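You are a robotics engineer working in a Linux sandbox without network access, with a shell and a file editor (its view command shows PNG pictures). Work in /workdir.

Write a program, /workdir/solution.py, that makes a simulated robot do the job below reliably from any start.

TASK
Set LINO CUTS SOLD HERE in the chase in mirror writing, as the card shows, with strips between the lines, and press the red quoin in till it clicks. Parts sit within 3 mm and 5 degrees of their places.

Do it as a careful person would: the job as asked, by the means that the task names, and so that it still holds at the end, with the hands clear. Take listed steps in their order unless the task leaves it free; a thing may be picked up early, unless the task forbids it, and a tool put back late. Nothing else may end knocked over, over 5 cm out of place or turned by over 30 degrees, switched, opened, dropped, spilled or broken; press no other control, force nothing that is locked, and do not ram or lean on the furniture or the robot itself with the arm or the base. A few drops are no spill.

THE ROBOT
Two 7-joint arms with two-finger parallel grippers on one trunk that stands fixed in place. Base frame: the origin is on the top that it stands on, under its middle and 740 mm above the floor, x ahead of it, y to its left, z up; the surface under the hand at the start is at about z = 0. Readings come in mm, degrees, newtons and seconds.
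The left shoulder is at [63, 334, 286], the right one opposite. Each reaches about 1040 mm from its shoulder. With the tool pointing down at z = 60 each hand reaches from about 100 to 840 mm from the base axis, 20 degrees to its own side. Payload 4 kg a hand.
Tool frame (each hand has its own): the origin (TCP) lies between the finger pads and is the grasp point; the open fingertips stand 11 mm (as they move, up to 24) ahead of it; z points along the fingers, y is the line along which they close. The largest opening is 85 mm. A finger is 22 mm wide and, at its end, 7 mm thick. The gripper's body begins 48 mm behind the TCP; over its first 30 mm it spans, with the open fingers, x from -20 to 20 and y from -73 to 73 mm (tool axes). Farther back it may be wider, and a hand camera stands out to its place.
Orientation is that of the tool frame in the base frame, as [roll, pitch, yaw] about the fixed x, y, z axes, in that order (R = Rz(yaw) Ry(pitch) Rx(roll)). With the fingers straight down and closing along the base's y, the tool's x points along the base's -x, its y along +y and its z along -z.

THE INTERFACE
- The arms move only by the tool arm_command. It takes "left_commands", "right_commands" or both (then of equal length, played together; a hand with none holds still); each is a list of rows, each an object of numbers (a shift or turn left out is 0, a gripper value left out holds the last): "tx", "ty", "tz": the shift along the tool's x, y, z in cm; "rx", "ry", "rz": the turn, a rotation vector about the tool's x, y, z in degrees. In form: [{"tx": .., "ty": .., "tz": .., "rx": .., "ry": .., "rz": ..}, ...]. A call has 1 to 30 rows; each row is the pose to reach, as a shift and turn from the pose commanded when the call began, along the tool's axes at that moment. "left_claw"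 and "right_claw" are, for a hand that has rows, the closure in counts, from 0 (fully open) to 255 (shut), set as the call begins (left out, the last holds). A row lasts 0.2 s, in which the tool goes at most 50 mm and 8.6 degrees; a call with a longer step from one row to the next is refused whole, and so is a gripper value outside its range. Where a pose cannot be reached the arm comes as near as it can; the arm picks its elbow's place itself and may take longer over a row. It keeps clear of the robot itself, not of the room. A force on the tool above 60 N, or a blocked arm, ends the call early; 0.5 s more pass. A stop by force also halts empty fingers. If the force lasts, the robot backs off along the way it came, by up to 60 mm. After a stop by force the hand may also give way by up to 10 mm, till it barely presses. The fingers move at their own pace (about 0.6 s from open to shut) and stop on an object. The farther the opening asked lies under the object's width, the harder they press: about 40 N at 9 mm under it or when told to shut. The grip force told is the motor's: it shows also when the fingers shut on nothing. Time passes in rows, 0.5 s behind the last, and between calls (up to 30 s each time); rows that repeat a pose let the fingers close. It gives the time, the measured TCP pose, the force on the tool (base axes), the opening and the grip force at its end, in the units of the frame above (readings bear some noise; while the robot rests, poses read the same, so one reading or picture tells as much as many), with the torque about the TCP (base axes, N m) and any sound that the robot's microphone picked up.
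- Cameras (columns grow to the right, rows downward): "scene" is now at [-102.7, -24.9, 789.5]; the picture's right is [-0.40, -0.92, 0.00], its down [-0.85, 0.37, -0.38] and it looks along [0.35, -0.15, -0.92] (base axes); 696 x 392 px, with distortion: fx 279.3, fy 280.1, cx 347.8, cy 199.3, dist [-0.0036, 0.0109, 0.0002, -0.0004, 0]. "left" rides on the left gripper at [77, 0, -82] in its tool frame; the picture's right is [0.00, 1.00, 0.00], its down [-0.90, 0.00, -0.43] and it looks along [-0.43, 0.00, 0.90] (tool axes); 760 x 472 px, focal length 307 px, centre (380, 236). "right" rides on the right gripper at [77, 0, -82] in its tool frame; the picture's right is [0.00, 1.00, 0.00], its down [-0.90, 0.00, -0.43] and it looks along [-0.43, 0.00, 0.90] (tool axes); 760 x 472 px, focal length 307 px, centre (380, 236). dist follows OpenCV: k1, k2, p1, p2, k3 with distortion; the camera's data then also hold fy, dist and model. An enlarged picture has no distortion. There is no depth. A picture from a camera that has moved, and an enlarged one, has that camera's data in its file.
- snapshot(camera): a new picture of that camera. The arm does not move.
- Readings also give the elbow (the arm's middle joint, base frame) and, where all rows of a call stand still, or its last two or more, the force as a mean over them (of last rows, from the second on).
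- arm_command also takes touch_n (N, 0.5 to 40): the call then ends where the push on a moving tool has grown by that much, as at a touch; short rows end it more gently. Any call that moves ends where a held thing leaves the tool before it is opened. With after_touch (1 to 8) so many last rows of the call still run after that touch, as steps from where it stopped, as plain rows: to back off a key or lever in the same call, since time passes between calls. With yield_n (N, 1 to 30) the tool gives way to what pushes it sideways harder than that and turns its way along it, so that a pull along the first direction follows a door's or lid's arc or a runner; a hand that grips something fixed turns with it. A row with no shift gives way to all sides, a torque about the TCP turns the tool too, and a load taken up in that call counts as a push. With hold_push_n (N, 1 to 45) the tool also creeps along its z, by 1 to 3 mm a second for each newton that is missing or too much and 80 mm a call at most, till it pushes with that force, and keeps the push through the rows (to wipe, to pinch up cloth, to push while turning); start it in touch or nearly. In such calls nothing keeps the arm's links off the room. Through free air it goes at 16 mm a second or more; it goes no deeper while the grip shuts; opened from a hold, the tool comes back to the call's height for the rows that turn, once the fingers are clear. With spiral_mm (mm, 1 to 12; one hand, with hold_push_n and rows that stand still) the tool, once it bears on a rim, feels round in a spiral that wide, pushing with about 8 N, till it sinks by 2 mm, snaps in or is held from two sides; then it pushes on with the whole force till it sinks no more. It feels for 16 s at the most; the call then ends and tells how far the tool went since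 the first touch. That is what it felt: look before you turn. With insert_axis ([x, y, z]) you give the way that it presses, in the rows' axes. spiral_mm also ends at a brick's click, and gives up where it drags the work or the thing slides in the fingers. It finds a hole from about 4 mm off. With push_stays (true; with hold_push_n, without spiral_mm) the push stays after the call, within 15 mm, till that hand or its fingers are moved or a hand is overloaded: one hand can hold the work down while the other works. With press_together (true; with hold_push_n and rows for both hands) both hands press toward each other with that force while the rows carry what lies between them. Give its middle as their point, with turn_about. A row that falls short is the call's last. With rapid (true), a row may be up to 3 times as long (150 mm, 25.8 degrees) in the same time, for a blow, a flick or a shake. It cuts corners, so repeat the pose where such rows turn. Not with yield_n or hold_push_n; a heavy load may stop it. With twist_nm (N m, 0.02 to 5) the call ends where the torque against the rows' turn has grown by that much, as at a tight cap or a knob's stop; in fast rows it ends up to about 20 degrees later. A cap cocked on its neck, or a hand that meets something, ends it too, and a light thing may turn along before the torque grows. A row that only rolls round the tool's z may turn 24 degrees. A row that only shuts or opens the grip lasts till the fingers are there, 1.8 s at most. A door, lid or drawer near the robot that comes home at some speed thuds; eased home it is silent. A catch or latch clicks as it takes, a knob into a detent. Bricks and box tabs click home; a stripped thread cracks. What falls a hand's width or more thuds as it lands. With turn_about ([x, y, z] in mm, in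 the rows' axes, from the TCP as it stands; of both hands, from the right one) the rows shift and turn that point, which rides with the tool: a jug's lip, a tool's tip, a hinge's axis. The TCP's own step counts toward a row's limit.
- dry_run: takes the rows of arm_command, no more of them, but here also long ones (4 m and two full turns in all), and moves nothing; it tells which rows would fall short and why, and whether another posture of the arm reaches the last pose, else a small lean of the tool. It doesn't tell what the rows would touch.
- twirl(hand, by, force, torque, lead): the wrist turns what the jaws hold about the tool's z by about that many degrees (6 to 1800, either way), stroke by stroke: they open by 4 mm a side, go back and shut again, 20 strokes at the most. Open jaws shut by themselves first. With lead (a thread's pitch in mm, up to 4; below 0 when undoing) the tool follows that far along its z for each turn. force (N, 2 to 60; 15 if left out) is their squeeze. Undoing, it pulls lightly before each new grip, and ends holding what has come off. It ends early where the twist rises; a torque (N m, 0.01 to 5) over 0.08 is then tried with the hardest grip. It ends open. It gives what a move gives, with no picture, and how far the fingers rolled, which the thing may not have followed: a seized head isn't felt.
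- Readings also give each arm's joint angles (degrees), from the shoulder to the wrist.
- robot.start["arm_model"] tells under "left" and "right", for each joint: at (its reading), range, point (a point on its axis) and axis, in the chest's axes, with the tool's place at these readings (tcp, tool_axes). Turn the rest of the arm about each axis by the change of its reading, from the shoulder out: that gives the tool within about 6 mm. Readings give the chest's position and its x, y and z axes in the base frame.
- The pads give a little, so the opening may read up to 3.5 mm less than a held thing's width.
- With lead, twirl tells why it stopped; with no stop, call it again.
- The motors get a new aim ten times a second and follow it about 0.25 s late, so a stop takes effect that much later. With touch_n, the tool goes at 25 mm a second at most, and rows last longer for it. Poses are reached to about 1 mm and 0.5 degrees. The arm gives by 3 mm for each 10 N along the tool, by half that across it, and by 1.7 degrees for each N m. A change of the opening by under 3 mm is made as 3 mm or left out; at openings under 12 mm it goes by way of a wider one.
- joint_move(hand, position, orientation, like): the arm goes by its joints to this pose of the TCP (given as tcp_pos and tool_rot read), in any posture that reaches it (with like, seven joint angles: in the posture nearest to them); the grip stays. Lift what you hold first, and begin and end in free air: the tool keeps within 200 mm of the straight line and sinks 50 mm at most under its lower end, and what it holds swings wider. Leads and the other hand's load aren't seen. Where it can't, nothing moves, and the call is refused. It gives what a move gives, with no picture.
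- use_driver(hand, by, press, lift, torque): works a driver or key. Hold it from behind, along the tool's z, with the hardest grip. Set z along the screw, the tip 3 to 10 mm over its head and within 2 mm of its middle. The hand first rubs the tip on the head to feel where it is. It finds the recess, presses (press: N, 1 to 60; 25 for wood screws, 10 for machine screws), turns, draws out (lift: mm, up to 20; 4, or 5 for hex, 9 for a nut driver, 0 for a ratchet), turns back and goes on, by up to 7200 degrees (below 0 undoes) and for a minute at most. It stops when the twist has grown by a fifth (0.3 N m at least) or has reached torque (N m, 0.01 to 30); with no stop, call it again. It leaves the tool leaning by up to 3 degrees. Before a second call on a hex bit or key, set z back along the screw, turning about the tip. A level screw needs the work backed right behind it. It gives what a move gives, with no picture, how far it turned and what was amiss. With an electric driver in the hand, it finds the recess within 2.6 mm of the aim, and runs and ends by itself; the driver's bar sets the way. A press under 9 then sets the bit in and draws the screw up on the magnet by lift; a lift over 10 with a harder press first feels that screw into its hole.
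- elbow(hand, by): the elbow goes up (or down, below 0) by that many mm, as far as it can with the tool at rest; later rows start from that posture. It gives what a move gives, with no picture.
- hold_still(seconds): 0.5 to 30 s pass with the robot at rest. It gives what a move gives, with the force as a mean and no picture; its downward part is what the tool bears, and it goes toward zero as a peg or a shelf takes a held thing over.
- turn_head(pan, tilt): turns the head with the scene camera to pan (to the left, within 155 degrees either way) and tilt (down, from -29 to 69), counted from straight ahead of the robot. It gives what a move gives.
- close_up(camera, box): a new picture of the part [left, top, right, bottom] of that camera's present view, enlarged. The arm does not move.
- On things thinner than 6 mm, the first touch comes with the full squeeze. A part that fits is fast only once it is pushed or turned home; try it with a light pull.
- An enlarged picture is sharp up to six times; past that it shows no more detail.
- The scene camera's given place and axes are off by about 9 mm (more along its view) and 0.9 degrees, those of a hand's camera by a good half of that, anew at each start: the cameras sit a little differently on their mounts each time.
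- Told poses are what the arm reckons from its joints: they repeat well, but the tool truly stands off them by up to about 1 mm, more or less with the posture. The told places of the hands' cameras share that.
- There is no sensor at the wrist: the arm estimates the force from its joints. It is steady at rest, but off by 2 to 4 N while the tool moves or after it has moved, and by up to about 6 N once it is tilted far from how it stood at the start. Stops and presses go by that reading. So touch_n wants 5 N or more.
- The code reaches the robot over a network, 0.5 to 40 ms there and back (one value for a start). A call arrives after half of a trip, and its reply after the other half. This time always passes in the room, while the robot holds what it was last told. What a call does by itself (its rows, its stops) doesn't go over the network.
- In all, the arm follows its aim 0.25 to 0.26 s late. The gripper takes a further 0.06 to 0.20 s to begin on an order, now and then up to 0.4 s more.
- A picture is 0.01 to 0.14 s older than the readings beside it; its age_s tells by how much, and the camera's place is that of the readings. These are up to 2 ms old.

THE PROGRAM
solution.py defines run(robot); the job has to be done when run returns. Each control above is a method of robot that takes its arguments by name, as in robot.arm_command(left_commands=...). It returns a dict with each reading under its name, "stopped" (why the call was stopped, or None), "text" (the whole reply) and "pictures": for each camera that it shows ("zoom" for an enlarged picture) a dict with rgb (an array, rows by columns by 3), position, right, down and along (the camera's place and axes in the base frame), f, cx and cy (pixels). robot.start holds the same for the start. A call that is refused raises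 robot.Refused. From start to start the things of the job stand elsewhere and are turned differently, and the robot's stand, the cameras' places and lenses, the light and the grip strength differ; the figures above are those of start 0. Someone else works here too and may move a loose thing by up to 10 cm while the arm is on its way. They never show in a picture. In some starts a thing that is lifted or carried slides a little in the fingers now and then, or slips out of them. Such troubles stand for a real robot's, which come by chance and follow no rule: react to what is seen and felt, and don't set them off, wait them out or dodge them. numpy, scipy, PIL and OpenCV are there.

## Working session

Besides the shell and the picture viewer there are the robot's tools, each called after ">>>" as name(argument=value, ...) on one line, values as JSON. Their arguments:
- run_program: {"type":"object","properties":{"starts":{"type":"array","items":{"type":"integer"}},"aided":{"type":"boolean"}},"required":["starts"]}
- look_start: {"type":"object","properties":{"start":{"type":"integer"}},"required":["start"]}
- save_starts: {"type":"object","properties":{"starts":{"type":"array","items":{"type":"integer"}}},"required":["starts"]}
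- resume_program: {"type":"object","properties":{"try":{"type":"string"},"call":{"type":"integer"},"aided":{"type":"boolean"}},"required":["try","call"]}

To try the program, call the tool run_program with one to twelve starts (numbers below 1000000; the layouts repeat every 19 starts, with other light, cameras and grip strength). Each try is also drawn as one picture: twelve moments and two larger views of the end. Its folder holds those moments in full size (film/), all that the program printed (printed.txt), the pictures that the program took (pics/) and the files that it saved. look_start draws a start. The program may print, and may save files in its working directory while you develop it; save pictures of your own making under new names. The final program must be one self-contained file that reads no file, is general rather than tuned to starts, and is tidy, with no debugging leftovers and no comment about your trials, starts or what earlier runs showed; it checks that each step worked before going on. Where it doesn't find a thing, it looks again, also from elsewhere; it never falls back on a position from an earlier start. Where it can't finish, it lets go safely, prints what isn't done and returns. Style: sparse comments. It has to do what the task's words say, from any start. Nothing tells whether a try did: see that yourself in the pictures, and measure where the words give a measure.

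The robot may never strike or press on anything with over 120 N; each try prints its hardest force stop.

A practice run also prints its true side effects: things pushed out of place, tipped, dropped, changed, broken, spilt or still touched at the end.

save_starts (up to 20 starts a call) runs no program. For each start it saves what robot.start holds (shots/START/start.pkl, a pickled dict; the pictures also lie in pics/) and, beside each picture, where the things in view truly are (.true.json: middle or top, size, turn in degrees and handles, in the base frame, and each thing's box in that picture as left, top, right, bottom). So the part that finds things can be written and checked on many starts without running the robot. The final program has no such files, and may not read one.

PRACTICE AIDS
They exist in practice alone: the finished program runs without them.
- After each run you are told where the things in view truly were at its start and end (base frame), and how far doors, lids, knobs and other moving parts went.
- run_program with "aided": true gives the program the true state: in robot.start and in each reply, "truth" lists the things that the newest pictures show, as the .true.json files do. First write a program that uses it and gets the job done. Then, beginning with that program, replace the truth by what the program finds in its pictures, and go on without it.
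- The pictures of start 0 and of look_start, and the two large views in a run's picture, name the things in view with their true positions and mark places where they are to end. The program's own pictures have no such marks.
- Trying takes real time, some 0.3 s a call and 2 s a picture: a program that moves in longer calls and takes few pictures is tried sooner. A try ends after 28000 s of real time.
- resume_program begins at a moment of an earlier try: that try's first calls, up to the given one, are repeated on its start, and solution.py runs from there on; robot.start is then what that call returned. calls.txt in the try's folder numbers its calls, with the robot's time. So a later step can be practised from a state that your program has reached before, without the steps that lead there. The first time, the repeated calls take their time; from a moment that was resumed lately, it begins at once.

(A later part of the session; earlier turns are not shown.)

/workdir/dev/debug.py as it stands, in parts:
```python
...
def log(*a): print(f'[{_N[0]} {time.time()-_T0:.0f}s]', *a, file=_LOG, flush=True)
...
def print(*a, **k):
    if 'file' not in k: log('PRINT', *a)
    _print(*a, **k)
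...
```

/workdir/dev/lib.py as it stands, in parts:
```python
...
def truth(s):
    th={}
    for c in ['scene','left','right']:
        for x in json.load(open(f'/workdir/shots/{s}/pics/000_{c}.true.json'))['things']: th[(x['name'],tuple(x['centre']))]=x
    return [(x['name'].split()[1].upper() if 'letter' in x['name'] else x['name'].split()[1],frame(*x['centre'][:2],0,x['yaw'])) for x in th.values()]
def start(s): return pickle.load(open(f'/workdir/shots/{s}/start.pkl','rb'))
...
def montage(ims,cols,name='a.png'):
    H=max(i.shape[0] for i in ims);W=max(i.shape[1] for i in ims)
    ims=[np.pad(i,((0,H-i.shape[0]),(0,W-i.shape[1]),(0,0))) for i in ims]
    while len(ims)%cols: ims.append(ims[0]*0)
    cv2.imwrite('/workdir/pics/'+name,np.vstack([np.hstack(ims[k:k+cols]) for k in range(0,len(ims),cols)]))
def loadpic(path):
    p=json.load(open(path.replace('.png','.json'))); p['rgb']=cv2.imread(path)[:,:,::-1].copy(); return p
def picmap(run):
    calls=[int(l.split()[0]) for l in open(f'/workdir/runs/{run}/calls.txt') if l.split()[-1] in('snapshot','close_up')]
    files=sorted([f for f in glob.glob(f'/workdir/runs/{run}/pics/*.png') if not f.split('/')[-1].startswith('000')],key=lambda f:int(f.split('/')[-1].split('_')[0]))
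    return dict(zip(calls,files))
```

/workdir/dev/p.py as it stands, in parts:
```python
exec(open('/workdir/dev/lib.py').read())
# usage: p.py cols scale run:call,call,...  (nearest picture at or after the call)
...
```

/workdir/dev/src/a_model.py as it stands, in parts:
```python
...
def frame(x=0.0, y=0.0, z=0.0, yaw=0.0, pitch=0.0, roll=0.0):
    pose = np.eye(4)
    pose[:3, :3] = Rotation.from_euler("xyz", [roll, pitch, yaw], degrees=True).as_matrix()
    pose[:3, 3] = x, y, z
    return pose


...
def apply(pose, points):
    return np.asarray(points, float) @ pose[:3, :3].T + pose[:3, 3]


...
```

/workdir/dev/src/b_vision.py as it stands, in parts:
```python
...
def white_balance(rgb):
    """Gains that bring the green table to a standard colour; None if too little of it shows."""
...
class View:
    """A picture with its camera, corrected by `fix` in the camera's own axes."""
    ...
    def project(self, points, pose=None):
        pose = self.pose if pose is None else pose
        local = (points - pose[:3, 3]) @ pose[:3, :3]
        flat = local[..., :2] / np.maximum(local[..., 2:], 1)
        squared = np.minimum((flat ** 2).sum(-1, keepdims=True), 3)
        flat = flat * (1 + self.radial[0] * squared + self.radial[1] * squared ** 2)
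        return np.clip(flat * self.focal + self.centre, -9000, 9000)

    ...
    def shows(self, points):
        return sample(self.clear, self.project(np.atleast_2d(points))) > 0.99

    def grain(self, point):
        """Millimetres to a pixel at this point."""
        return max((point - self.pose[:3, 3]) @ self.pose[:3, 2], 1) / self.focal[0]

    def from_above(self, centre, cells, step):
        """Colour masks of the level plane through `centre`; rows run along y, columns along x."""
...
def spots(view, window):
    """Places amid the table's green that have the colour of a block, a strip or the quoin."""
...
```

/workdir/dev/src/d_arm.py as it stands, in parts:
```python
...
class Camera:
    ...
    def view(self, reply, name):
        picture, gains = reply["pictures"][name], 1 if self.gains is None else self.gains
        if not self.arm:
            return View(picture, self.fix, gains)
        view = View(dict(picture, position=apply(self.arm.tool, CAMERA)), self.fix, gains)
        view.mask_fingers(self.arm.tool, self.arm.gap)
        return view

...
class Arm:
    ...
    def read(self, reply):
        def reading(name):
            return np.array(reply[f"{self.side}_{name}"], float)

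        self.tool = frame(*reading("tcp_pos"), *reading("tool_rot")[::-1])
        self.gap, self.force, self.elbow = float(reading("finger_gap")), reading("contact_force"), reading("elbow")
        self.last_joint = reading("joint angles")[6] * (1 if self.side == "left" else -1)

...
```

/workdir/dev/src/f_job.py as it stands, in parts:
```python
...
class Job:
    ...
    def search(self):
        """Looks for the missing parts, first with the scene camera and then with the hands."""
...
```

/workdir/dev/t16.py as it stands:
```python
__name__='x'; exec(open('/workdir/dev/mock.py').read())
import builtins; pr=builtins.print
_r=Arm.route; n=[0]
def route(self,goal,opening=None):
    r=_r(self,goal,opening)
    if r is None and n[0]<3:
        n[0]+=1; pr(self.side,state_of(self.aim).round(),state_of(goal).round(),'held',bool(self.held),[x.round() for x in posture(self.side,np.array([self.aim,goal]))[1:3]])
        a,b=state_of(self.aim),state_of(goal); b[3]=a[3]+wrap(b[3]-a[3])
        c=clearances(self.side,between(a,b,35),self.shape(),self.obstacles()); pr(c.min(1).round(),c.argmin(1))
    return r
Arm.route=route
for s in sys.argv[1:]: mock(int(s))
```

View /workdir/pics/a.png

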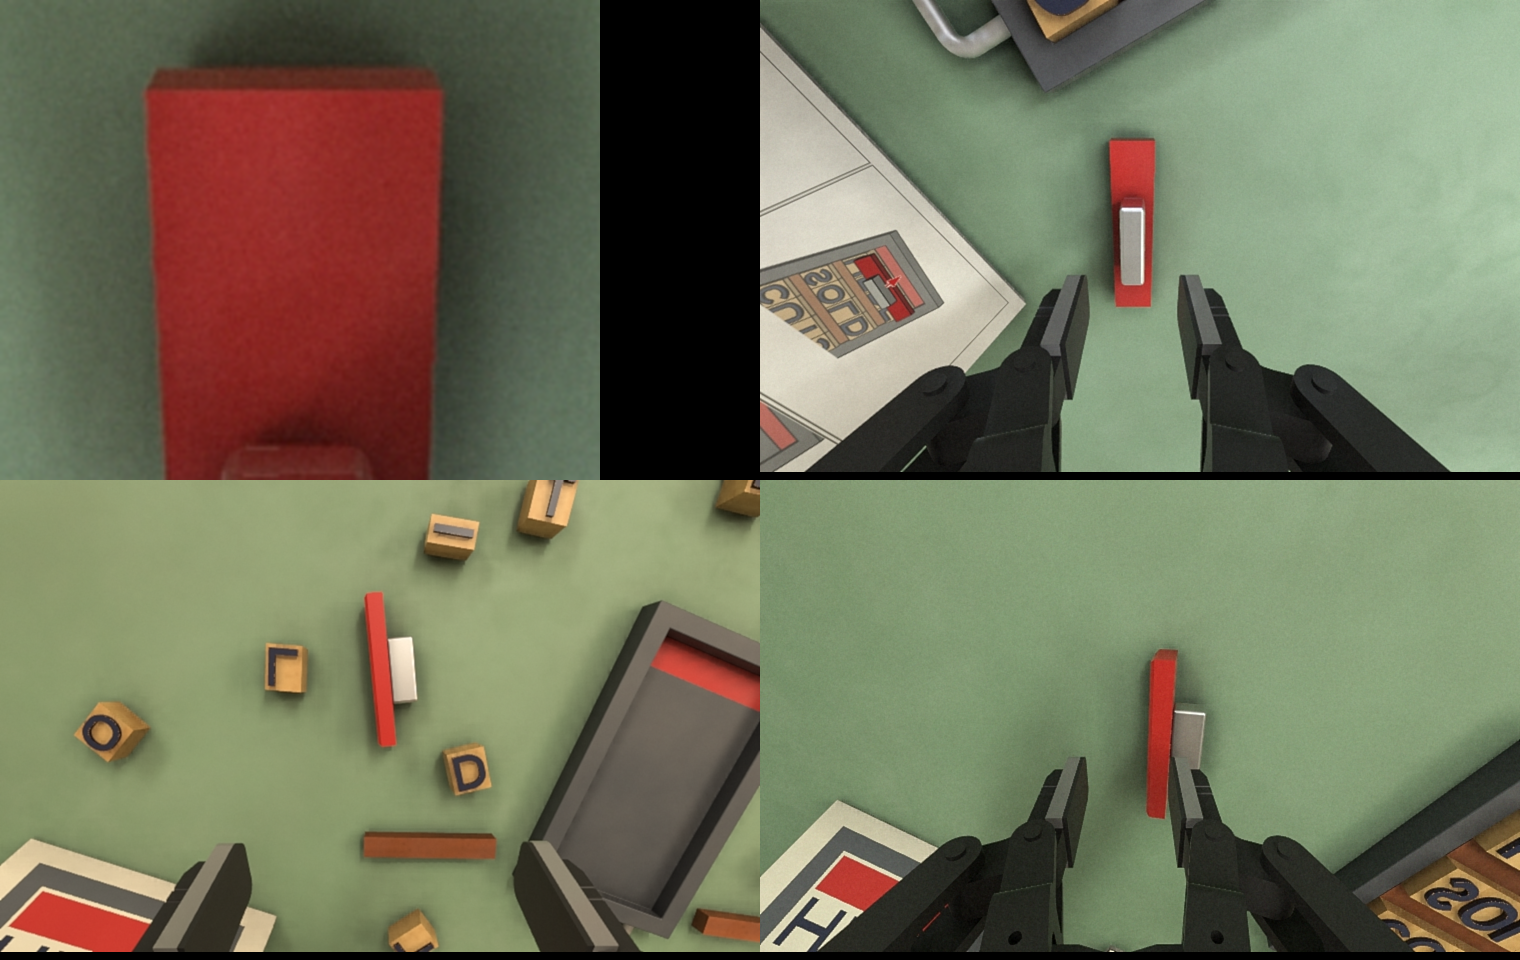

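```bash
cd /workdir; cat > /tmp/x.py <<'E'
exec(open('/workdir/dev/lib.py').read())
ims=[]
for s in range(19):
    d=start(s); best=None
    for h in ('scene','left','right'):
        p=d['pictures'][h]; g=white_balance(p['rgb'])
        if g is None: continue
        v=View(p,np.zeros(6),g)
        ch=[x for k,x in truth(s) if k=='chase'][0]
        for n,q in spots(v,(np.array([-200,-850]),np.array([1100,850]))):
            if n=='quoin' and np.linalg.norm(q[:2]-ch[:2,3])>125 and v.shows(q)[0]:
                m=v.from_above(q,20,4.0)
                if m['paper'].mean()<0.12 and m['table'].mean()>0.4 and (best is None or v.grain(q)<best[0]): best=(v.grain(q),v,q,p)
    if best:
        _,v,q,p=best; u,w=v.project(q); r=80/v.grain(q)
        im=cv2.warpAffine(p['rgb'][:,:,::-1],np.array([[r/110,0,u-r],[0,r/110,w-r]]),(220,220),flags=cv2.INTER_CUBIC|cv2.WARP_INVERSE_MAP)
    else: im=np.zeros((220,220,3),np.uint8)
    cv2.putText(im,str(s),(4,14),0,0.5,(0,255,255),1); ims.append(im)
montage(ims,7)
E
python3 /tmp/x.py
```

```text
(no output)
```

View /workdir/pics/a.png

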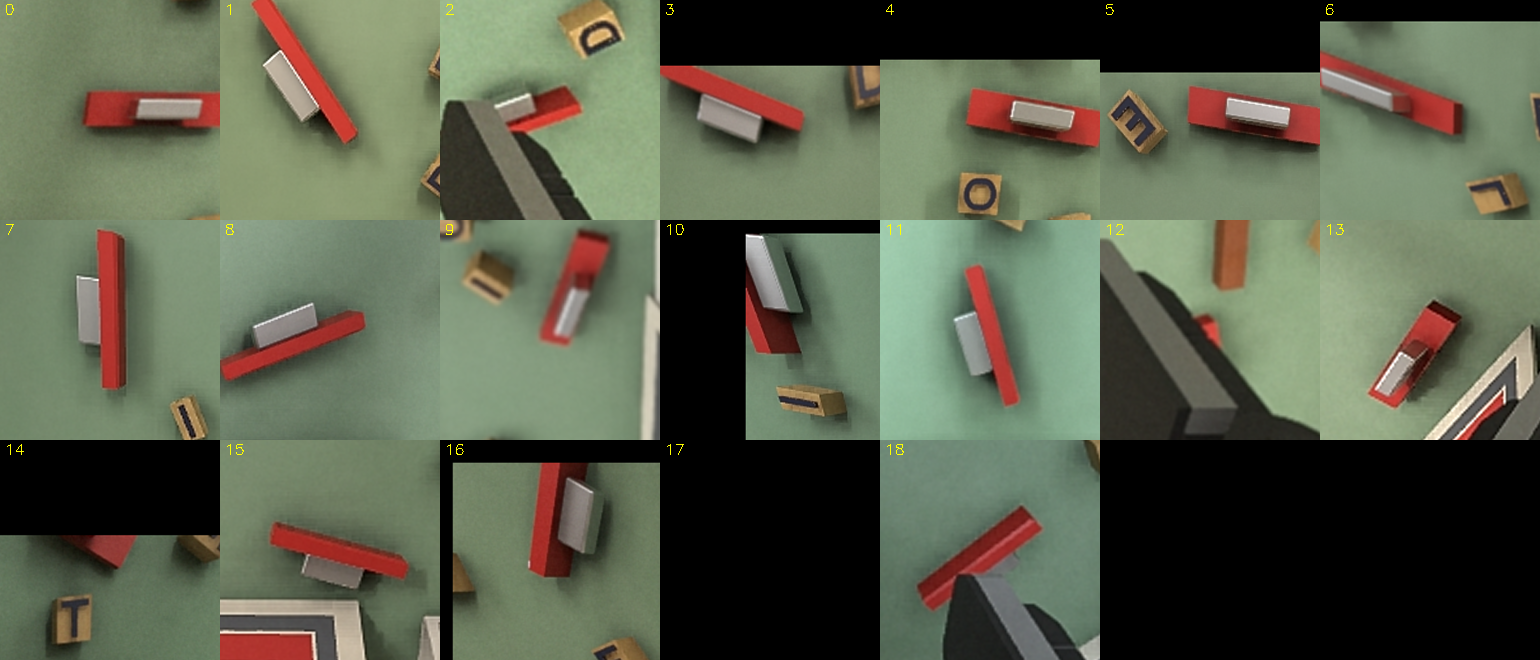

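```bash
cd /workdir; cat > /tmp/x.py <<'E'
exec(open('/workdir/dev/lib.py').read())
from collections import Counter
C=Counter()
for f in glob.glob('/workdir/shots/*/pics/*.true.json'):
    for x in json.load(open(f))['things']:
        C[(x['name'] if 'letter' not in x['name'] else 'letter',round(x['centre'][2]),tuple(np.round(x['size'][2:])) if 'size' in x else None)]+=1
        if 'quoin' in x['name']: print(f,x)
print(C); print(x)
for s in range(19):
    B,W,O,parts=pickle.load(open(f'dev/world{s}.pkl','rb')); print(s,''.join(sorted(k[0] for k,p in parts)), len(parts))
E
python3 /tmp/x.py; ls shots | wc -l
```

```text
Counter({('letter', 12, (np.float64(23.0),)): 684, ('spacing strip', 6, (np.float64(12.0),)): 171, ('type chase', 9, (np.float64(18.0),)): 57})
{'name': 'spacing strip', 'centre': [335.0, -63.0, 6.0], 'size': [100.0, 16.0, 12.0], 'yaw': -100.0, 'tilt': 0, 'foot_top_z': [0.0, 12.0], 'box': [91, 72, 193, 104]}
0 CDEEILLNOORSSTTUqsss 20
1 CDEHILLNOOSSTUqsss 18
2 CDEILLNOORSSTUsss 17
3 CDEHNOORSSTUsss 15
4 CDEILLNOORSSTUqsss 18
5 CEHLLNOORSSUqsss 16
6 CDEHILLNOOSSTUqsss 18
7 CDEILLNOOSSTUsss 16
8 CDEHILNOORSSTUsss 17
9 CDEILLNOOSSTUqsss 17
10 CDILLNOOSSTUsss 15
11 CDEILLNOOSSTUsss 16
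12 CDEHILLNOORSSTUsss 18
13 CDEILLNOORSSTUqsss 18
14 CDEILLNOOSSTUqssss 18
15 CDEHILNOORSSTUsss 17
16 CDEHILLNOORSTUsss 17
17 CDEHILLLNOORSSTTUqsss 21
18 CDEEHILLNOOSSTUqsss 19
19
```

```bash
cd /workdir; grep -h "calibrate_hand ->\|get_bearings ->" runs/015_start2/log.txt runs/015_start5/log.txt runs/015_start1/log.txt | cut -c1-250; cat > /tmp/x.py <<'E'
exec(open('/workdir/dev/lib.py').read())
M2=picmap('015_start2'); M1=picmap('015_start1'); M5=picmap('015_start5')
ims=[]
for M,k,c in ((M2,794,(410,255)),(M2,53,(390,190)),(M5,585,(372,222))):
    a=cv2.imread(M[k])[c[1]-100:c[1]+100,c[0]-50:c[0]+50]; ims.append(cv2.resize(a,None,fx=5,fy=5,interpolation=cv2.INTER_CUBIC))
    print(open(M[k].replace('png','json')).read())
montage(ims,3)
E
python3 /tmp/x.py
```

```text
[33 42s] calibrate_hand -> [ 3.15 -0.29 -3.6   0.05  0.73 -0.57] [506.6 -13.8  -0.   -0.7]
[38 50s] get_bearings -> scene [ 0.35 -2.35 -8.34 -0.13  0.49 -0.9 ] boards {'sheet': array([450., 212.,   0.,   0.]), 'card': array([840. , 198. ,   0. ,  -0.5])} wall [ -3.9 447.1   0.    0.5]
[21 37s] calibrate_hand -> [ 1.92  1.8   7.71 -0.04  0.37  0.09] [ 309.3 -311.5    0.   -93.9]
[36 58s] calibrate_hand -> [-0.09 -1.7   3.24 -0.08  0.32  0.87] [ 309.4 -311.3    0.   -94.6]
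[41 65s] get_bearings -> scene [-9.25 -1.53 -7.   -1.13  0.23  0.66] boards {'sheet': array([ 516. , -366. ,    0. ,  -90.5]), 'card': array([ 484. , -634. ,    0. ,  -92.5])} wall [755.9 -13.2   0.  -91. ]
[25 42s] calibrate_hand -> [ 0.07  4.31 -4.79 -0.04  0.12 -0.51] [339.4  96.   -0.   91.8]
[45 66s] calibrate_hand -> [-1.81 -1.7   4.48  0.38 -0.46  0.19] [339.   96.2   0.   91. ]
[51 77s] get_bearings -> scene [ 2.94 -3.65 -6.28 -0.7   0.17  0.56] boards {'sheet': array([512., 208.,   0., -95.]), 'card': array([ 490., -242.,    0.,  -88.])} wall [750.   0.   0. -90.]
{"position": [757.7, -100.5, 164.2], "right": [-0.8844, -0.4321, -0.1764], "down": [-0.4644, 0.7774, 0.4242], "along": [-0.0462, 0.4571, -0.8882], "f": 306.8, "cx": 380.0, "cy": 236.0, "age_s": 0.042}
{"position": [721.7, -3.0, 271.1], "right": [-0.9396, -0.342, 0.0029], "down": [-0.336, 0.9246, 0.1796], "along": [-0.0642, 0.1678, -0.9837], "f": 360.2, "cx": 378.2, "cy": 277.1, "age_s": 0.046}
{"position": [386.4, -240.9, 171.9], "right": [-0.8658, 0.5003, 0.0013], "down": [0.4515, 0.7803, 0.4327], "along": [0.2155, 0.3752, -0.9015], "f": 306.8, "cx": 380.0, "cy": 236.0, "age_s": 0.036}
```

View /workdir/pics/a.png

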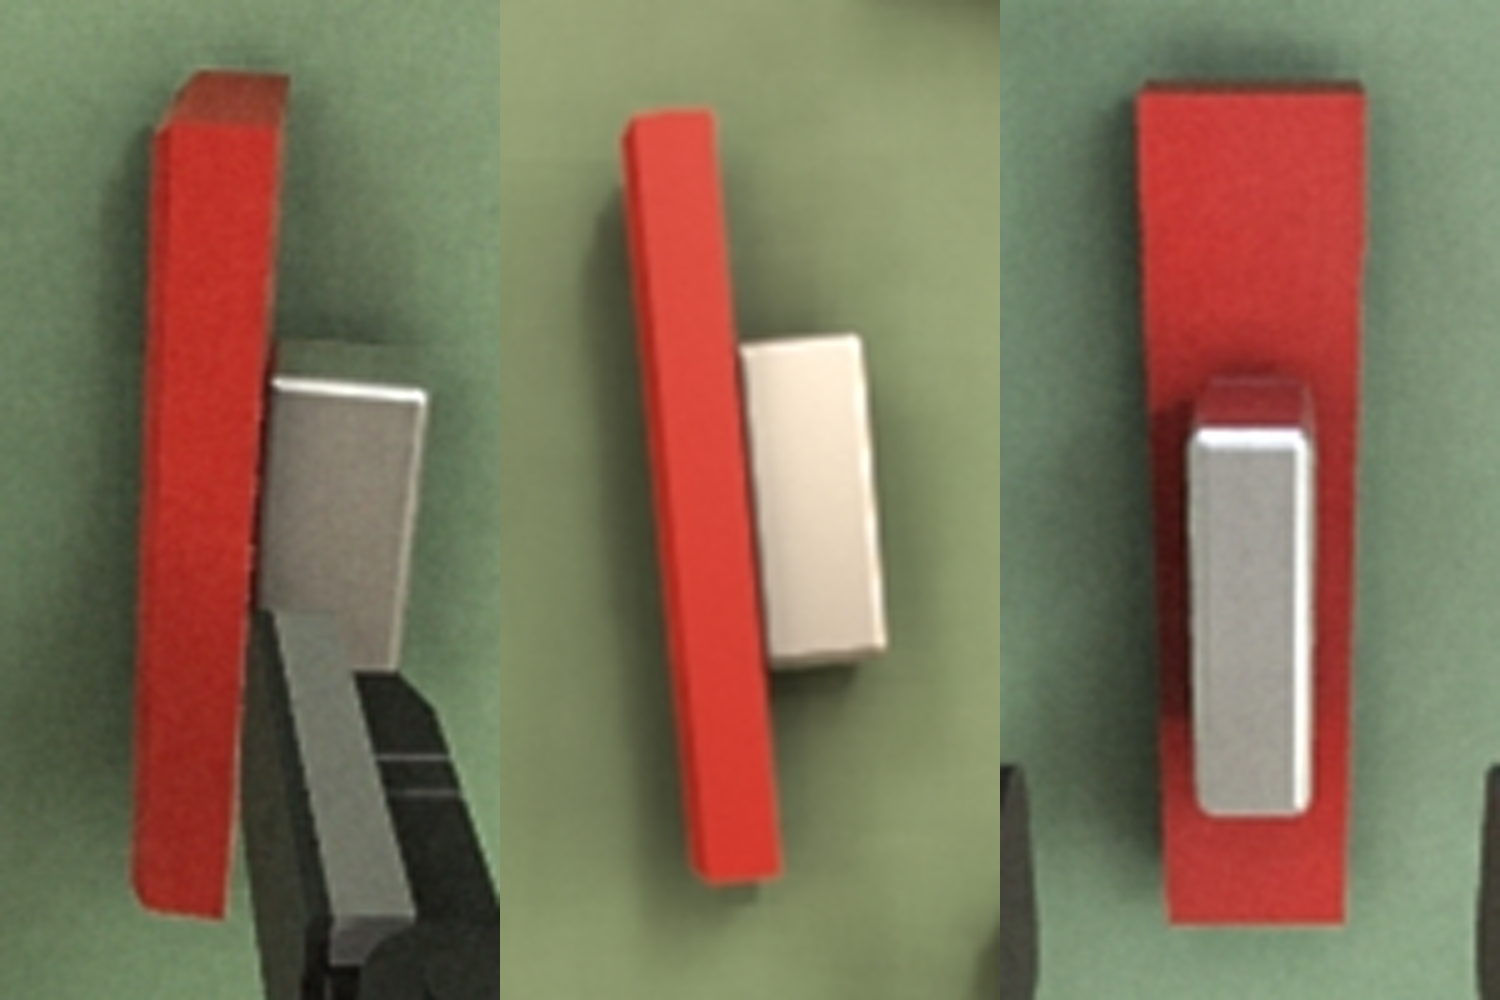

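```bash
cd /workdir; cat > /tmp/x.py <<'E'
exec(open('/workdir/dev/lib.py').read())
M2=picmap('015_start2'); M5=picmap('015_start5')
A=View(loadpic(M2[794]),np.array([3.15,-0.29,-3.6,0.05,0.73,-0.57]),1); B=View(loadpic(M2[53]),np.zeros(6),1); C=View(loadpic(M5[585]),np.array([1.92,1.8,7.71,-0.04,0.37,0.09]),1)
def px(o,pts): return (np.array(pts,float)+.5)/5-.5+o
def model(v):
    H,c,T,K,W=v[:5]; out=[]
    # lying: part y up, frame roll=90
    for view,o,pv,obs in ((A,(360,155),v[6:10],[((1,1,'c'),(172,124)),((1,1,'H'),(280,126)),((1,-1,'c'),(199,72)),((1,-1,'H'),(290,74)),((-1,1,'c'),(148,912)),((-1,1,'H'),(224,918)),((1,1,'0'),(157,131)),((-1,1,'0'),(134,890)),((1,1,'T'),(427,393)),((-1,1,'T'),(395,669))]),
                       (B,(340,90),v[10:14],[((1,1,'c'),(638,115)),((1,1,'H'),(713,109)),((-1,1,'c'),(706,884)),((-1,1,'H'),(783,878)),((1,1,'0'),(624,131)),((-1,1,'0'),(692,868)),((1,1,'T'),(860,334)),((-1,1,'T'),(887,646))])):
        P=frame(pv[0],pv[1],11+pv[3],pv[2])@frame(roll=90+v[5])
        pts=[dict(c=(50*a,11*b,c),H=(50*a,11*b,H),T=(K/2*a,W/2*b,T),**{'0':((50-c)*a,(11-c)*b,0)})[k] for (a,b,k),_ in obs]
        out.append((view.project(apply(P,pts))-px(o,[(u%500,w) for _,(u,w) in obs])).ravel())
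    P=frame(v[14],v[15],0,v[16])
    obs=[((50,11,H),(138,96)),((50,-11,H),(365,96)),((-50,11,H),(171,922)),((-50,-11,H),(344,922)),((K/2,W/2,T-.5),(190,432)),((K/2,-W/2,T-.5),(314,432)),((-K/2,W/2,T-.5),(199,814)),((-K/2,-W/2,T-.5),(311,814)),((50,11,c),(146,80)),((50,-11,c),(360,80))]
    out.append((C.project(apply(P,[p for p,_ in obs]))-px((322,122),[q for _,q in obs])).ravel())
    return np.r_[np.concatenate(out),v[9]/1.5,v[13]/10]
r=least_squares(model,[12,2,29,44,12,0,730,-15,-62,0,730,-15,-62,0,426,-173,-120.]); print(r.x,np.abs(r.fun).max(),r.fun.std())
E
python3 /tmp/x.py
```

```text
[  11.94    1.64   29.64   41.61   11.11    3.94  733.38  -15.06  -64.01   -1.19  729.62  -12.97  -64.57    3.36  425.85 -173.77 -120.11] 6.95392368654376 1.2173323488669385
```

```bash
cd /workdir; awk -F'[][ ]' '$2>=684 && $2<=700' runs/015_start0/log.txt | cut -c1-200; grep "get_bearings ->" runs/015_start0/log.txt; python3 dev/t16.py 18 2>&1 | cut -c1-400 | head -30
```

```text
[684 980s]     elbow [ -59   -7  -96  106  -28   70 -115] [216.4, 11.3, 319.8] 
[685 982s]     l 18 {'left_claw': 1} [170.1, -456.9, 235.2] [179.7, 30.1, 74.7] F [1.3, -0.8, 0.3] gap 84.8 q [ -90  -61 -123   40  -70   74 -130] 
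[686 983s]     elbow [ -98  -55 -156   41  -39   64 -136] [170.6, -456.9, 235.0] 
[686 983s] look_around left
[688 984s] look_around -> 5 H(440,267,65) R(379,253,29) E(420,55,-50) E(246,-199,126) quoin(395,-384,89) unclear [[135.0, -834.0], [90.0, -834.0]]
[689 987s]     l 20  [191.6, -388.9, 253.7] [-175.9, 23.3, 86.1] F [2.8, -1.2, -0.3] gap 84.8 q [ -94  -50 -144   49  -44   71 -141] 
[690 988s]     elbow [-102  -48 -166   49  -26   66 -148] [192.2, -388.6, 252.8] 
[691 988s]     l 17  [192.2, -388.7, 252.7] [-175.8, 23.2, 86.1] F [1.9, -1.6, -0.1] gap 84.8 q [-102  -48 -166   49  -26   66 -148] 
[692 989s]     l 19  [192.1, -388.7, 252.6] [-175.8, 23.2, 86.1] F [2.0, -1.6, -0.1] gap 84.8 q [-102  -48 -166   49  -26   66 -148] 
[693 991s]     l 16  [192.1, -388.7, 252.7] [-175.8, 23.2, 86.1] F [2.0, -1.6, -0.1] gap 84.8 q [-102  -48 -166   49  -26   66 -148] 
[694 992s]     l 17  [192.1, -388.7, 252.6] [-175.8, 23.2, 86.1] F [2.0, -1.6, -0.1] gap 84.8 q [-102  -48 -166   49  -26   66 -148] 
[694 992s] PRINT Trying again: the left arm cannot get out of the way.
[694 992s] empty_hand 
[695 993s]     l 17  [192.1, -388.7, 252.7] [-175.8, 23.2, 86.1] F [2.0, -1.6, -0.2] gap 84.8 q [-102  -48 -166   49  -26   66 -148] 
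[696 994s]     l 19  [192.2, -388.7, 252.7] [-175.8, 23.2, 86.1] F [1.9, -1.6, -0.2] gap 84.8 q [-102  -48 -166   49  -26   66 -148] 
[697 994s]     l 16  [192.1, -388.7, 252.7] [-175.8, 23.2, 86.1] F [1.9, -1.6, -0.2] gap 84.8 q [-102  -48 -166   49  -26   66 -148] 
[698 995s]     l 16  [192.1, -388.7, 252.7] [-175.8, 23.2, 86.1] F [2.0, -1.6, -0.2] gap 84.8 q [-102  -48 -166   49  -26   66 -148] 
[699 996s]     l 19  [192.1, -388.7, 252.6] [-175.8, 23.2, 86.1] F [2.0, -1.7, -0.2] gap 84.8 q [-102  -48 -166   49  -26   66 -148] 
[699 996s] PRINT Trying again: the left arm cannot get out of the way.
[699 996s] empty_hand 
[700 997s]     l 17  [192.1, -388.7, 252.6] [-175.8, 23.2, 86.1] F [2.0, -1.6, -0.2] gap 84.8 q [-102  -48 -166   49  -26   66 -148] 
[47 70s] get_bearings -> scene [ 4.28  4.47 11.26 -0.52  0.8  -0.23] boards {'sheet': array([492., -18.,   0., -81.]), 'card': array([ 488. , -440. ,    0. ,  -88.5])} wall [750.  -0.   0. -90.]
left [  2. 115.  72. -11.  -6. -29.] [ 337. -175.   72.  180.    0.   30.] held True [array([-139.,  -49.]), array([ 15., -44.])]
[  2.  -7. -15. -23. -31. -38. -46. -48. -52. -56. -46. -35. -19. -45.  -5.  14.  13.  13.  14.  17.  19.  21.  23.  22.  16.  16.  17.  19.  19.  19.  20.  21.] [ 7  7  7  7  7  7  7  7  7  7  7  7  7  5  5 19 19 19 19 20 20 20  8  8 17 17 17  8  8  8  8  8]
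left [  2. 115.  72. -11.  -6. -29.] [ 337. -175.   72.  180.    0.   30.] held True [array([-139.,  -49.]), array([ 15., -44.])]
[  2.  -7. -15. -23. -31. -38. -46. -48. -52. -56. -46. -35. -19. -45.  -5.  14.  13.  13.  14.  17.  19.  21.  23.  22.  16.  16.  17.  19.  19.  19.  20.  21.] [ 7  7  7  7  7  7  7  7  7  7  7  7  7  5  5 19 19 19 19 20 20 20  8  8 17 17 17  8  8  8  8  8]
left [  2. 115.  72. -11.  -6. -29.] [ 337. -175.   72.  180.    0.   30.] held True [array([-139.,  -49.]), array([ 15., -44.])]
[  2.  -7. -15. -23. -31. -38. -46. -48. -52. -56. -46. -35. -19. -45.  -5.  14.  13.  13.  14.  17.  19.  21.  23.  22.  16.  16.  17.  19.  19.  19.  20.  21.] [ 7  7  7  7  7  7  7  7  7  7  7  7  7  5  5 19 19 19 19 20 20 20  8  8 17 17 17  8  8  8  8  8]
18 [0. 0. 0.] [0. 0. 0.] park[333. 231. 400.  70.] park[ 135. -610.  400.   15.] cal5 cal5 lL rI lN/20 lN rO rs lC/20 lC rU rT rS/20 lS ls lS/30 <Trying again: the left hand finds no free way.> <Trying again: the left hand finds no free way.> <Trying again: the left hand finds no free way.> <Trying again: the left hand finds no free way.> <Trying again: the left hand finds no free way.> <Trying ag
```

```bash
cd /workdir; python3 - <<'E'
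import re,glob,numpy as np
for f in sorted(glob.glob('runs/015_*/log.txt')):
    out=[]
    for l in open(f):
        m=re.search(r'(?:q|elbow) \[([-\d ]+)\]',l)
        if m:
            q=list(map(int,m.group(1).split()))
            if abs(q[2])>58 and int(l[1:].split()[0])<690+1000*('start0' not in f): out.append((l[1:].split()[0],'E' if 'elbow' in l else '',q[:3]))
    print(f,len(out),' '.join(f'{a}{b}{c}' for a,b,c in out[:40]))
E
python3 -c "
import pickle;d=pickle.load(open('shots/0/start.pkl','rb'));print([j['range'] for j in d['arm_model']['left']['joints']] if 'joints' in d['arm_model']['left'] else d['arm_model']['left'])"
```

```text
runs/015_start0/log.txt 98 62[-6, 1, -64] 92[22, -25, 64] 176[34, -35, 60] 177E[2, -13, 62] 238[14, -19, 65] 239E[-3, -11, 60] 352[9, -16, 65] 386[-5, -11, 59] 432[3, -13, 63] 471E[2, -13, 62] 472[-40, -35, -81] 473E[-55, -10, -119] 475[-94, -16, -131] 476E[-106, -13, -146] 478[-136, 40, -120] 479E[-162, 14, -104] 489[15, -20, 65] 490E[-2, -12, 60] 491E[-168, 10, -104] 492[-149, 26, -171] 493[-92, -25, -150] 494E[-100, -24, -159] 496[-107, 36, -142] 497E[-146, 26, -154] 498[-138, 38, -118] 499E[-162, 14, -105] 507[-2, -11, 61] 509E[-169, 10, -105] 510[-128, 12, -163] 511[-96, -31, -150] 512E[-104, -30, -161] 514[-122, -30, -138] 515E[-139, -25, -164] 518[-144, 16, -139] 519E[-144, 15, -139] 520[-144, 33, -114] 521E[-168, 11, -105] 528E[-168, 11, -105] 529[-138, -20, -141] 530E[-150, -18, -156]
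runs/015_start1/log.txt 37 3[-24, 31, -67] 28[26, -29, 62] 30[-36, -18, -61] 67[-51, -11, -72] 68E[-41, -7, -67] 74[29, -31, 62] 172[2, -13, 62] 205[31, -33, 61] 223[29, -32, 61] 238[91, 49, 60] 298[35, -36, 59] 301[-35, -20, -68] 336[28, -31, 61] 362[19, -23, 65] 363E[-4, -10, 60] 389[26, -29, 63] 415[19, -24, 64] 416E[-4, -11, 59] 444[28, -31, 62] 473E[2, -13, 62] 499[19, -22, 65] 553[29, -32, 62] 579[14, -20, 65] 580E[-3, -11, 60] 607[31, -33, 61] 608E[2, -13, 62] 634[20, -24, 64] 635E[-2, -11, 60] 662[1, -12, 62] 688[20, -23, 64] 689E[-4, -11, 59] 716[29, -32, 61] 743[28, -30, 62] 744E[1, -12, 62] 770[19, -23, 64] 771E[-4, -11, 59] 799[19, -23, 65]
runs/015_start2/log.txt 9 4[-21, 33, -66] 476[33, -36, 59] 665[28, -30, 62] 787[32, -34, 60] 796[1, -13, 62] 868[22, -24, 65] 896[31, -33, 61] 964[28, -30, 62] 965E[-1, -12, 60]
runs/015_start5/log.txt 23 25E[2, -13, 62] 32[-69, 42, -68] 314[10, -17, 64] 350E[1, -13, 61] 384[36, -37, 59] 385E[-2, -11, 60] 400[-35, -13, -59] 421[30, -32, 61] 422E[-3, -11, 59] 434[2, -12, 63] 462E[-2, -12, 60] 474[14, -19, 65] 475E[-3, -11, 60] 477[-38, -10, -64] 566E[1, -13, 61] 604E[-2, -11, 60] 635[-35, -11, -62] 688[-55, -30, -62] 741[-47, -17, -66] 897E[1, -13, 62] 923E[2, -13, 62] 951E[-2, -12, 60] 1004E[-3, -11, 59]
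{'at': [33.66, 22.38, -20.79, 72.81, 7.76, 86.2, 126.5], 'range': [[-175.0, 175.0], [-126.0, 126.0], [-175.0, 175.0], [2.0, 145.0], [-175.0, 175.0], [-117.0, 117.0], [-175.0, 175.0]], 'point': [[60.0, 330.0, -128.3], [63.0, 334.5, 0.0], [133.2, 295.4, 194.6], [194.8, 247.2, 390.0], [313.4, 76.2, 376.9], [376.1, -8.9, 369.9], [375.9, -9.0, 202.4]], 'axis': [[0.0, 0.0, -1.0], [0.5542, 0.8324, 0.0], [0.3169, -0.211, 0.9247], [0.7913, 0.5963, -0.1351], [0.5932, -0.8023, -0.0667], [0.8041, 0.5945, -0.0004], [-0.0005, 0.0001, -1.0]], 'slides': [False, False, False, False, False, False, False], 'tcp': [375.8, -9.0, 60.4], 'tool_axes': [[-1.0, 0.0004, 0.0005], [0.0004, 1.0, 0.0001], [-0.0005, 0.0001, -1.0]]}
```

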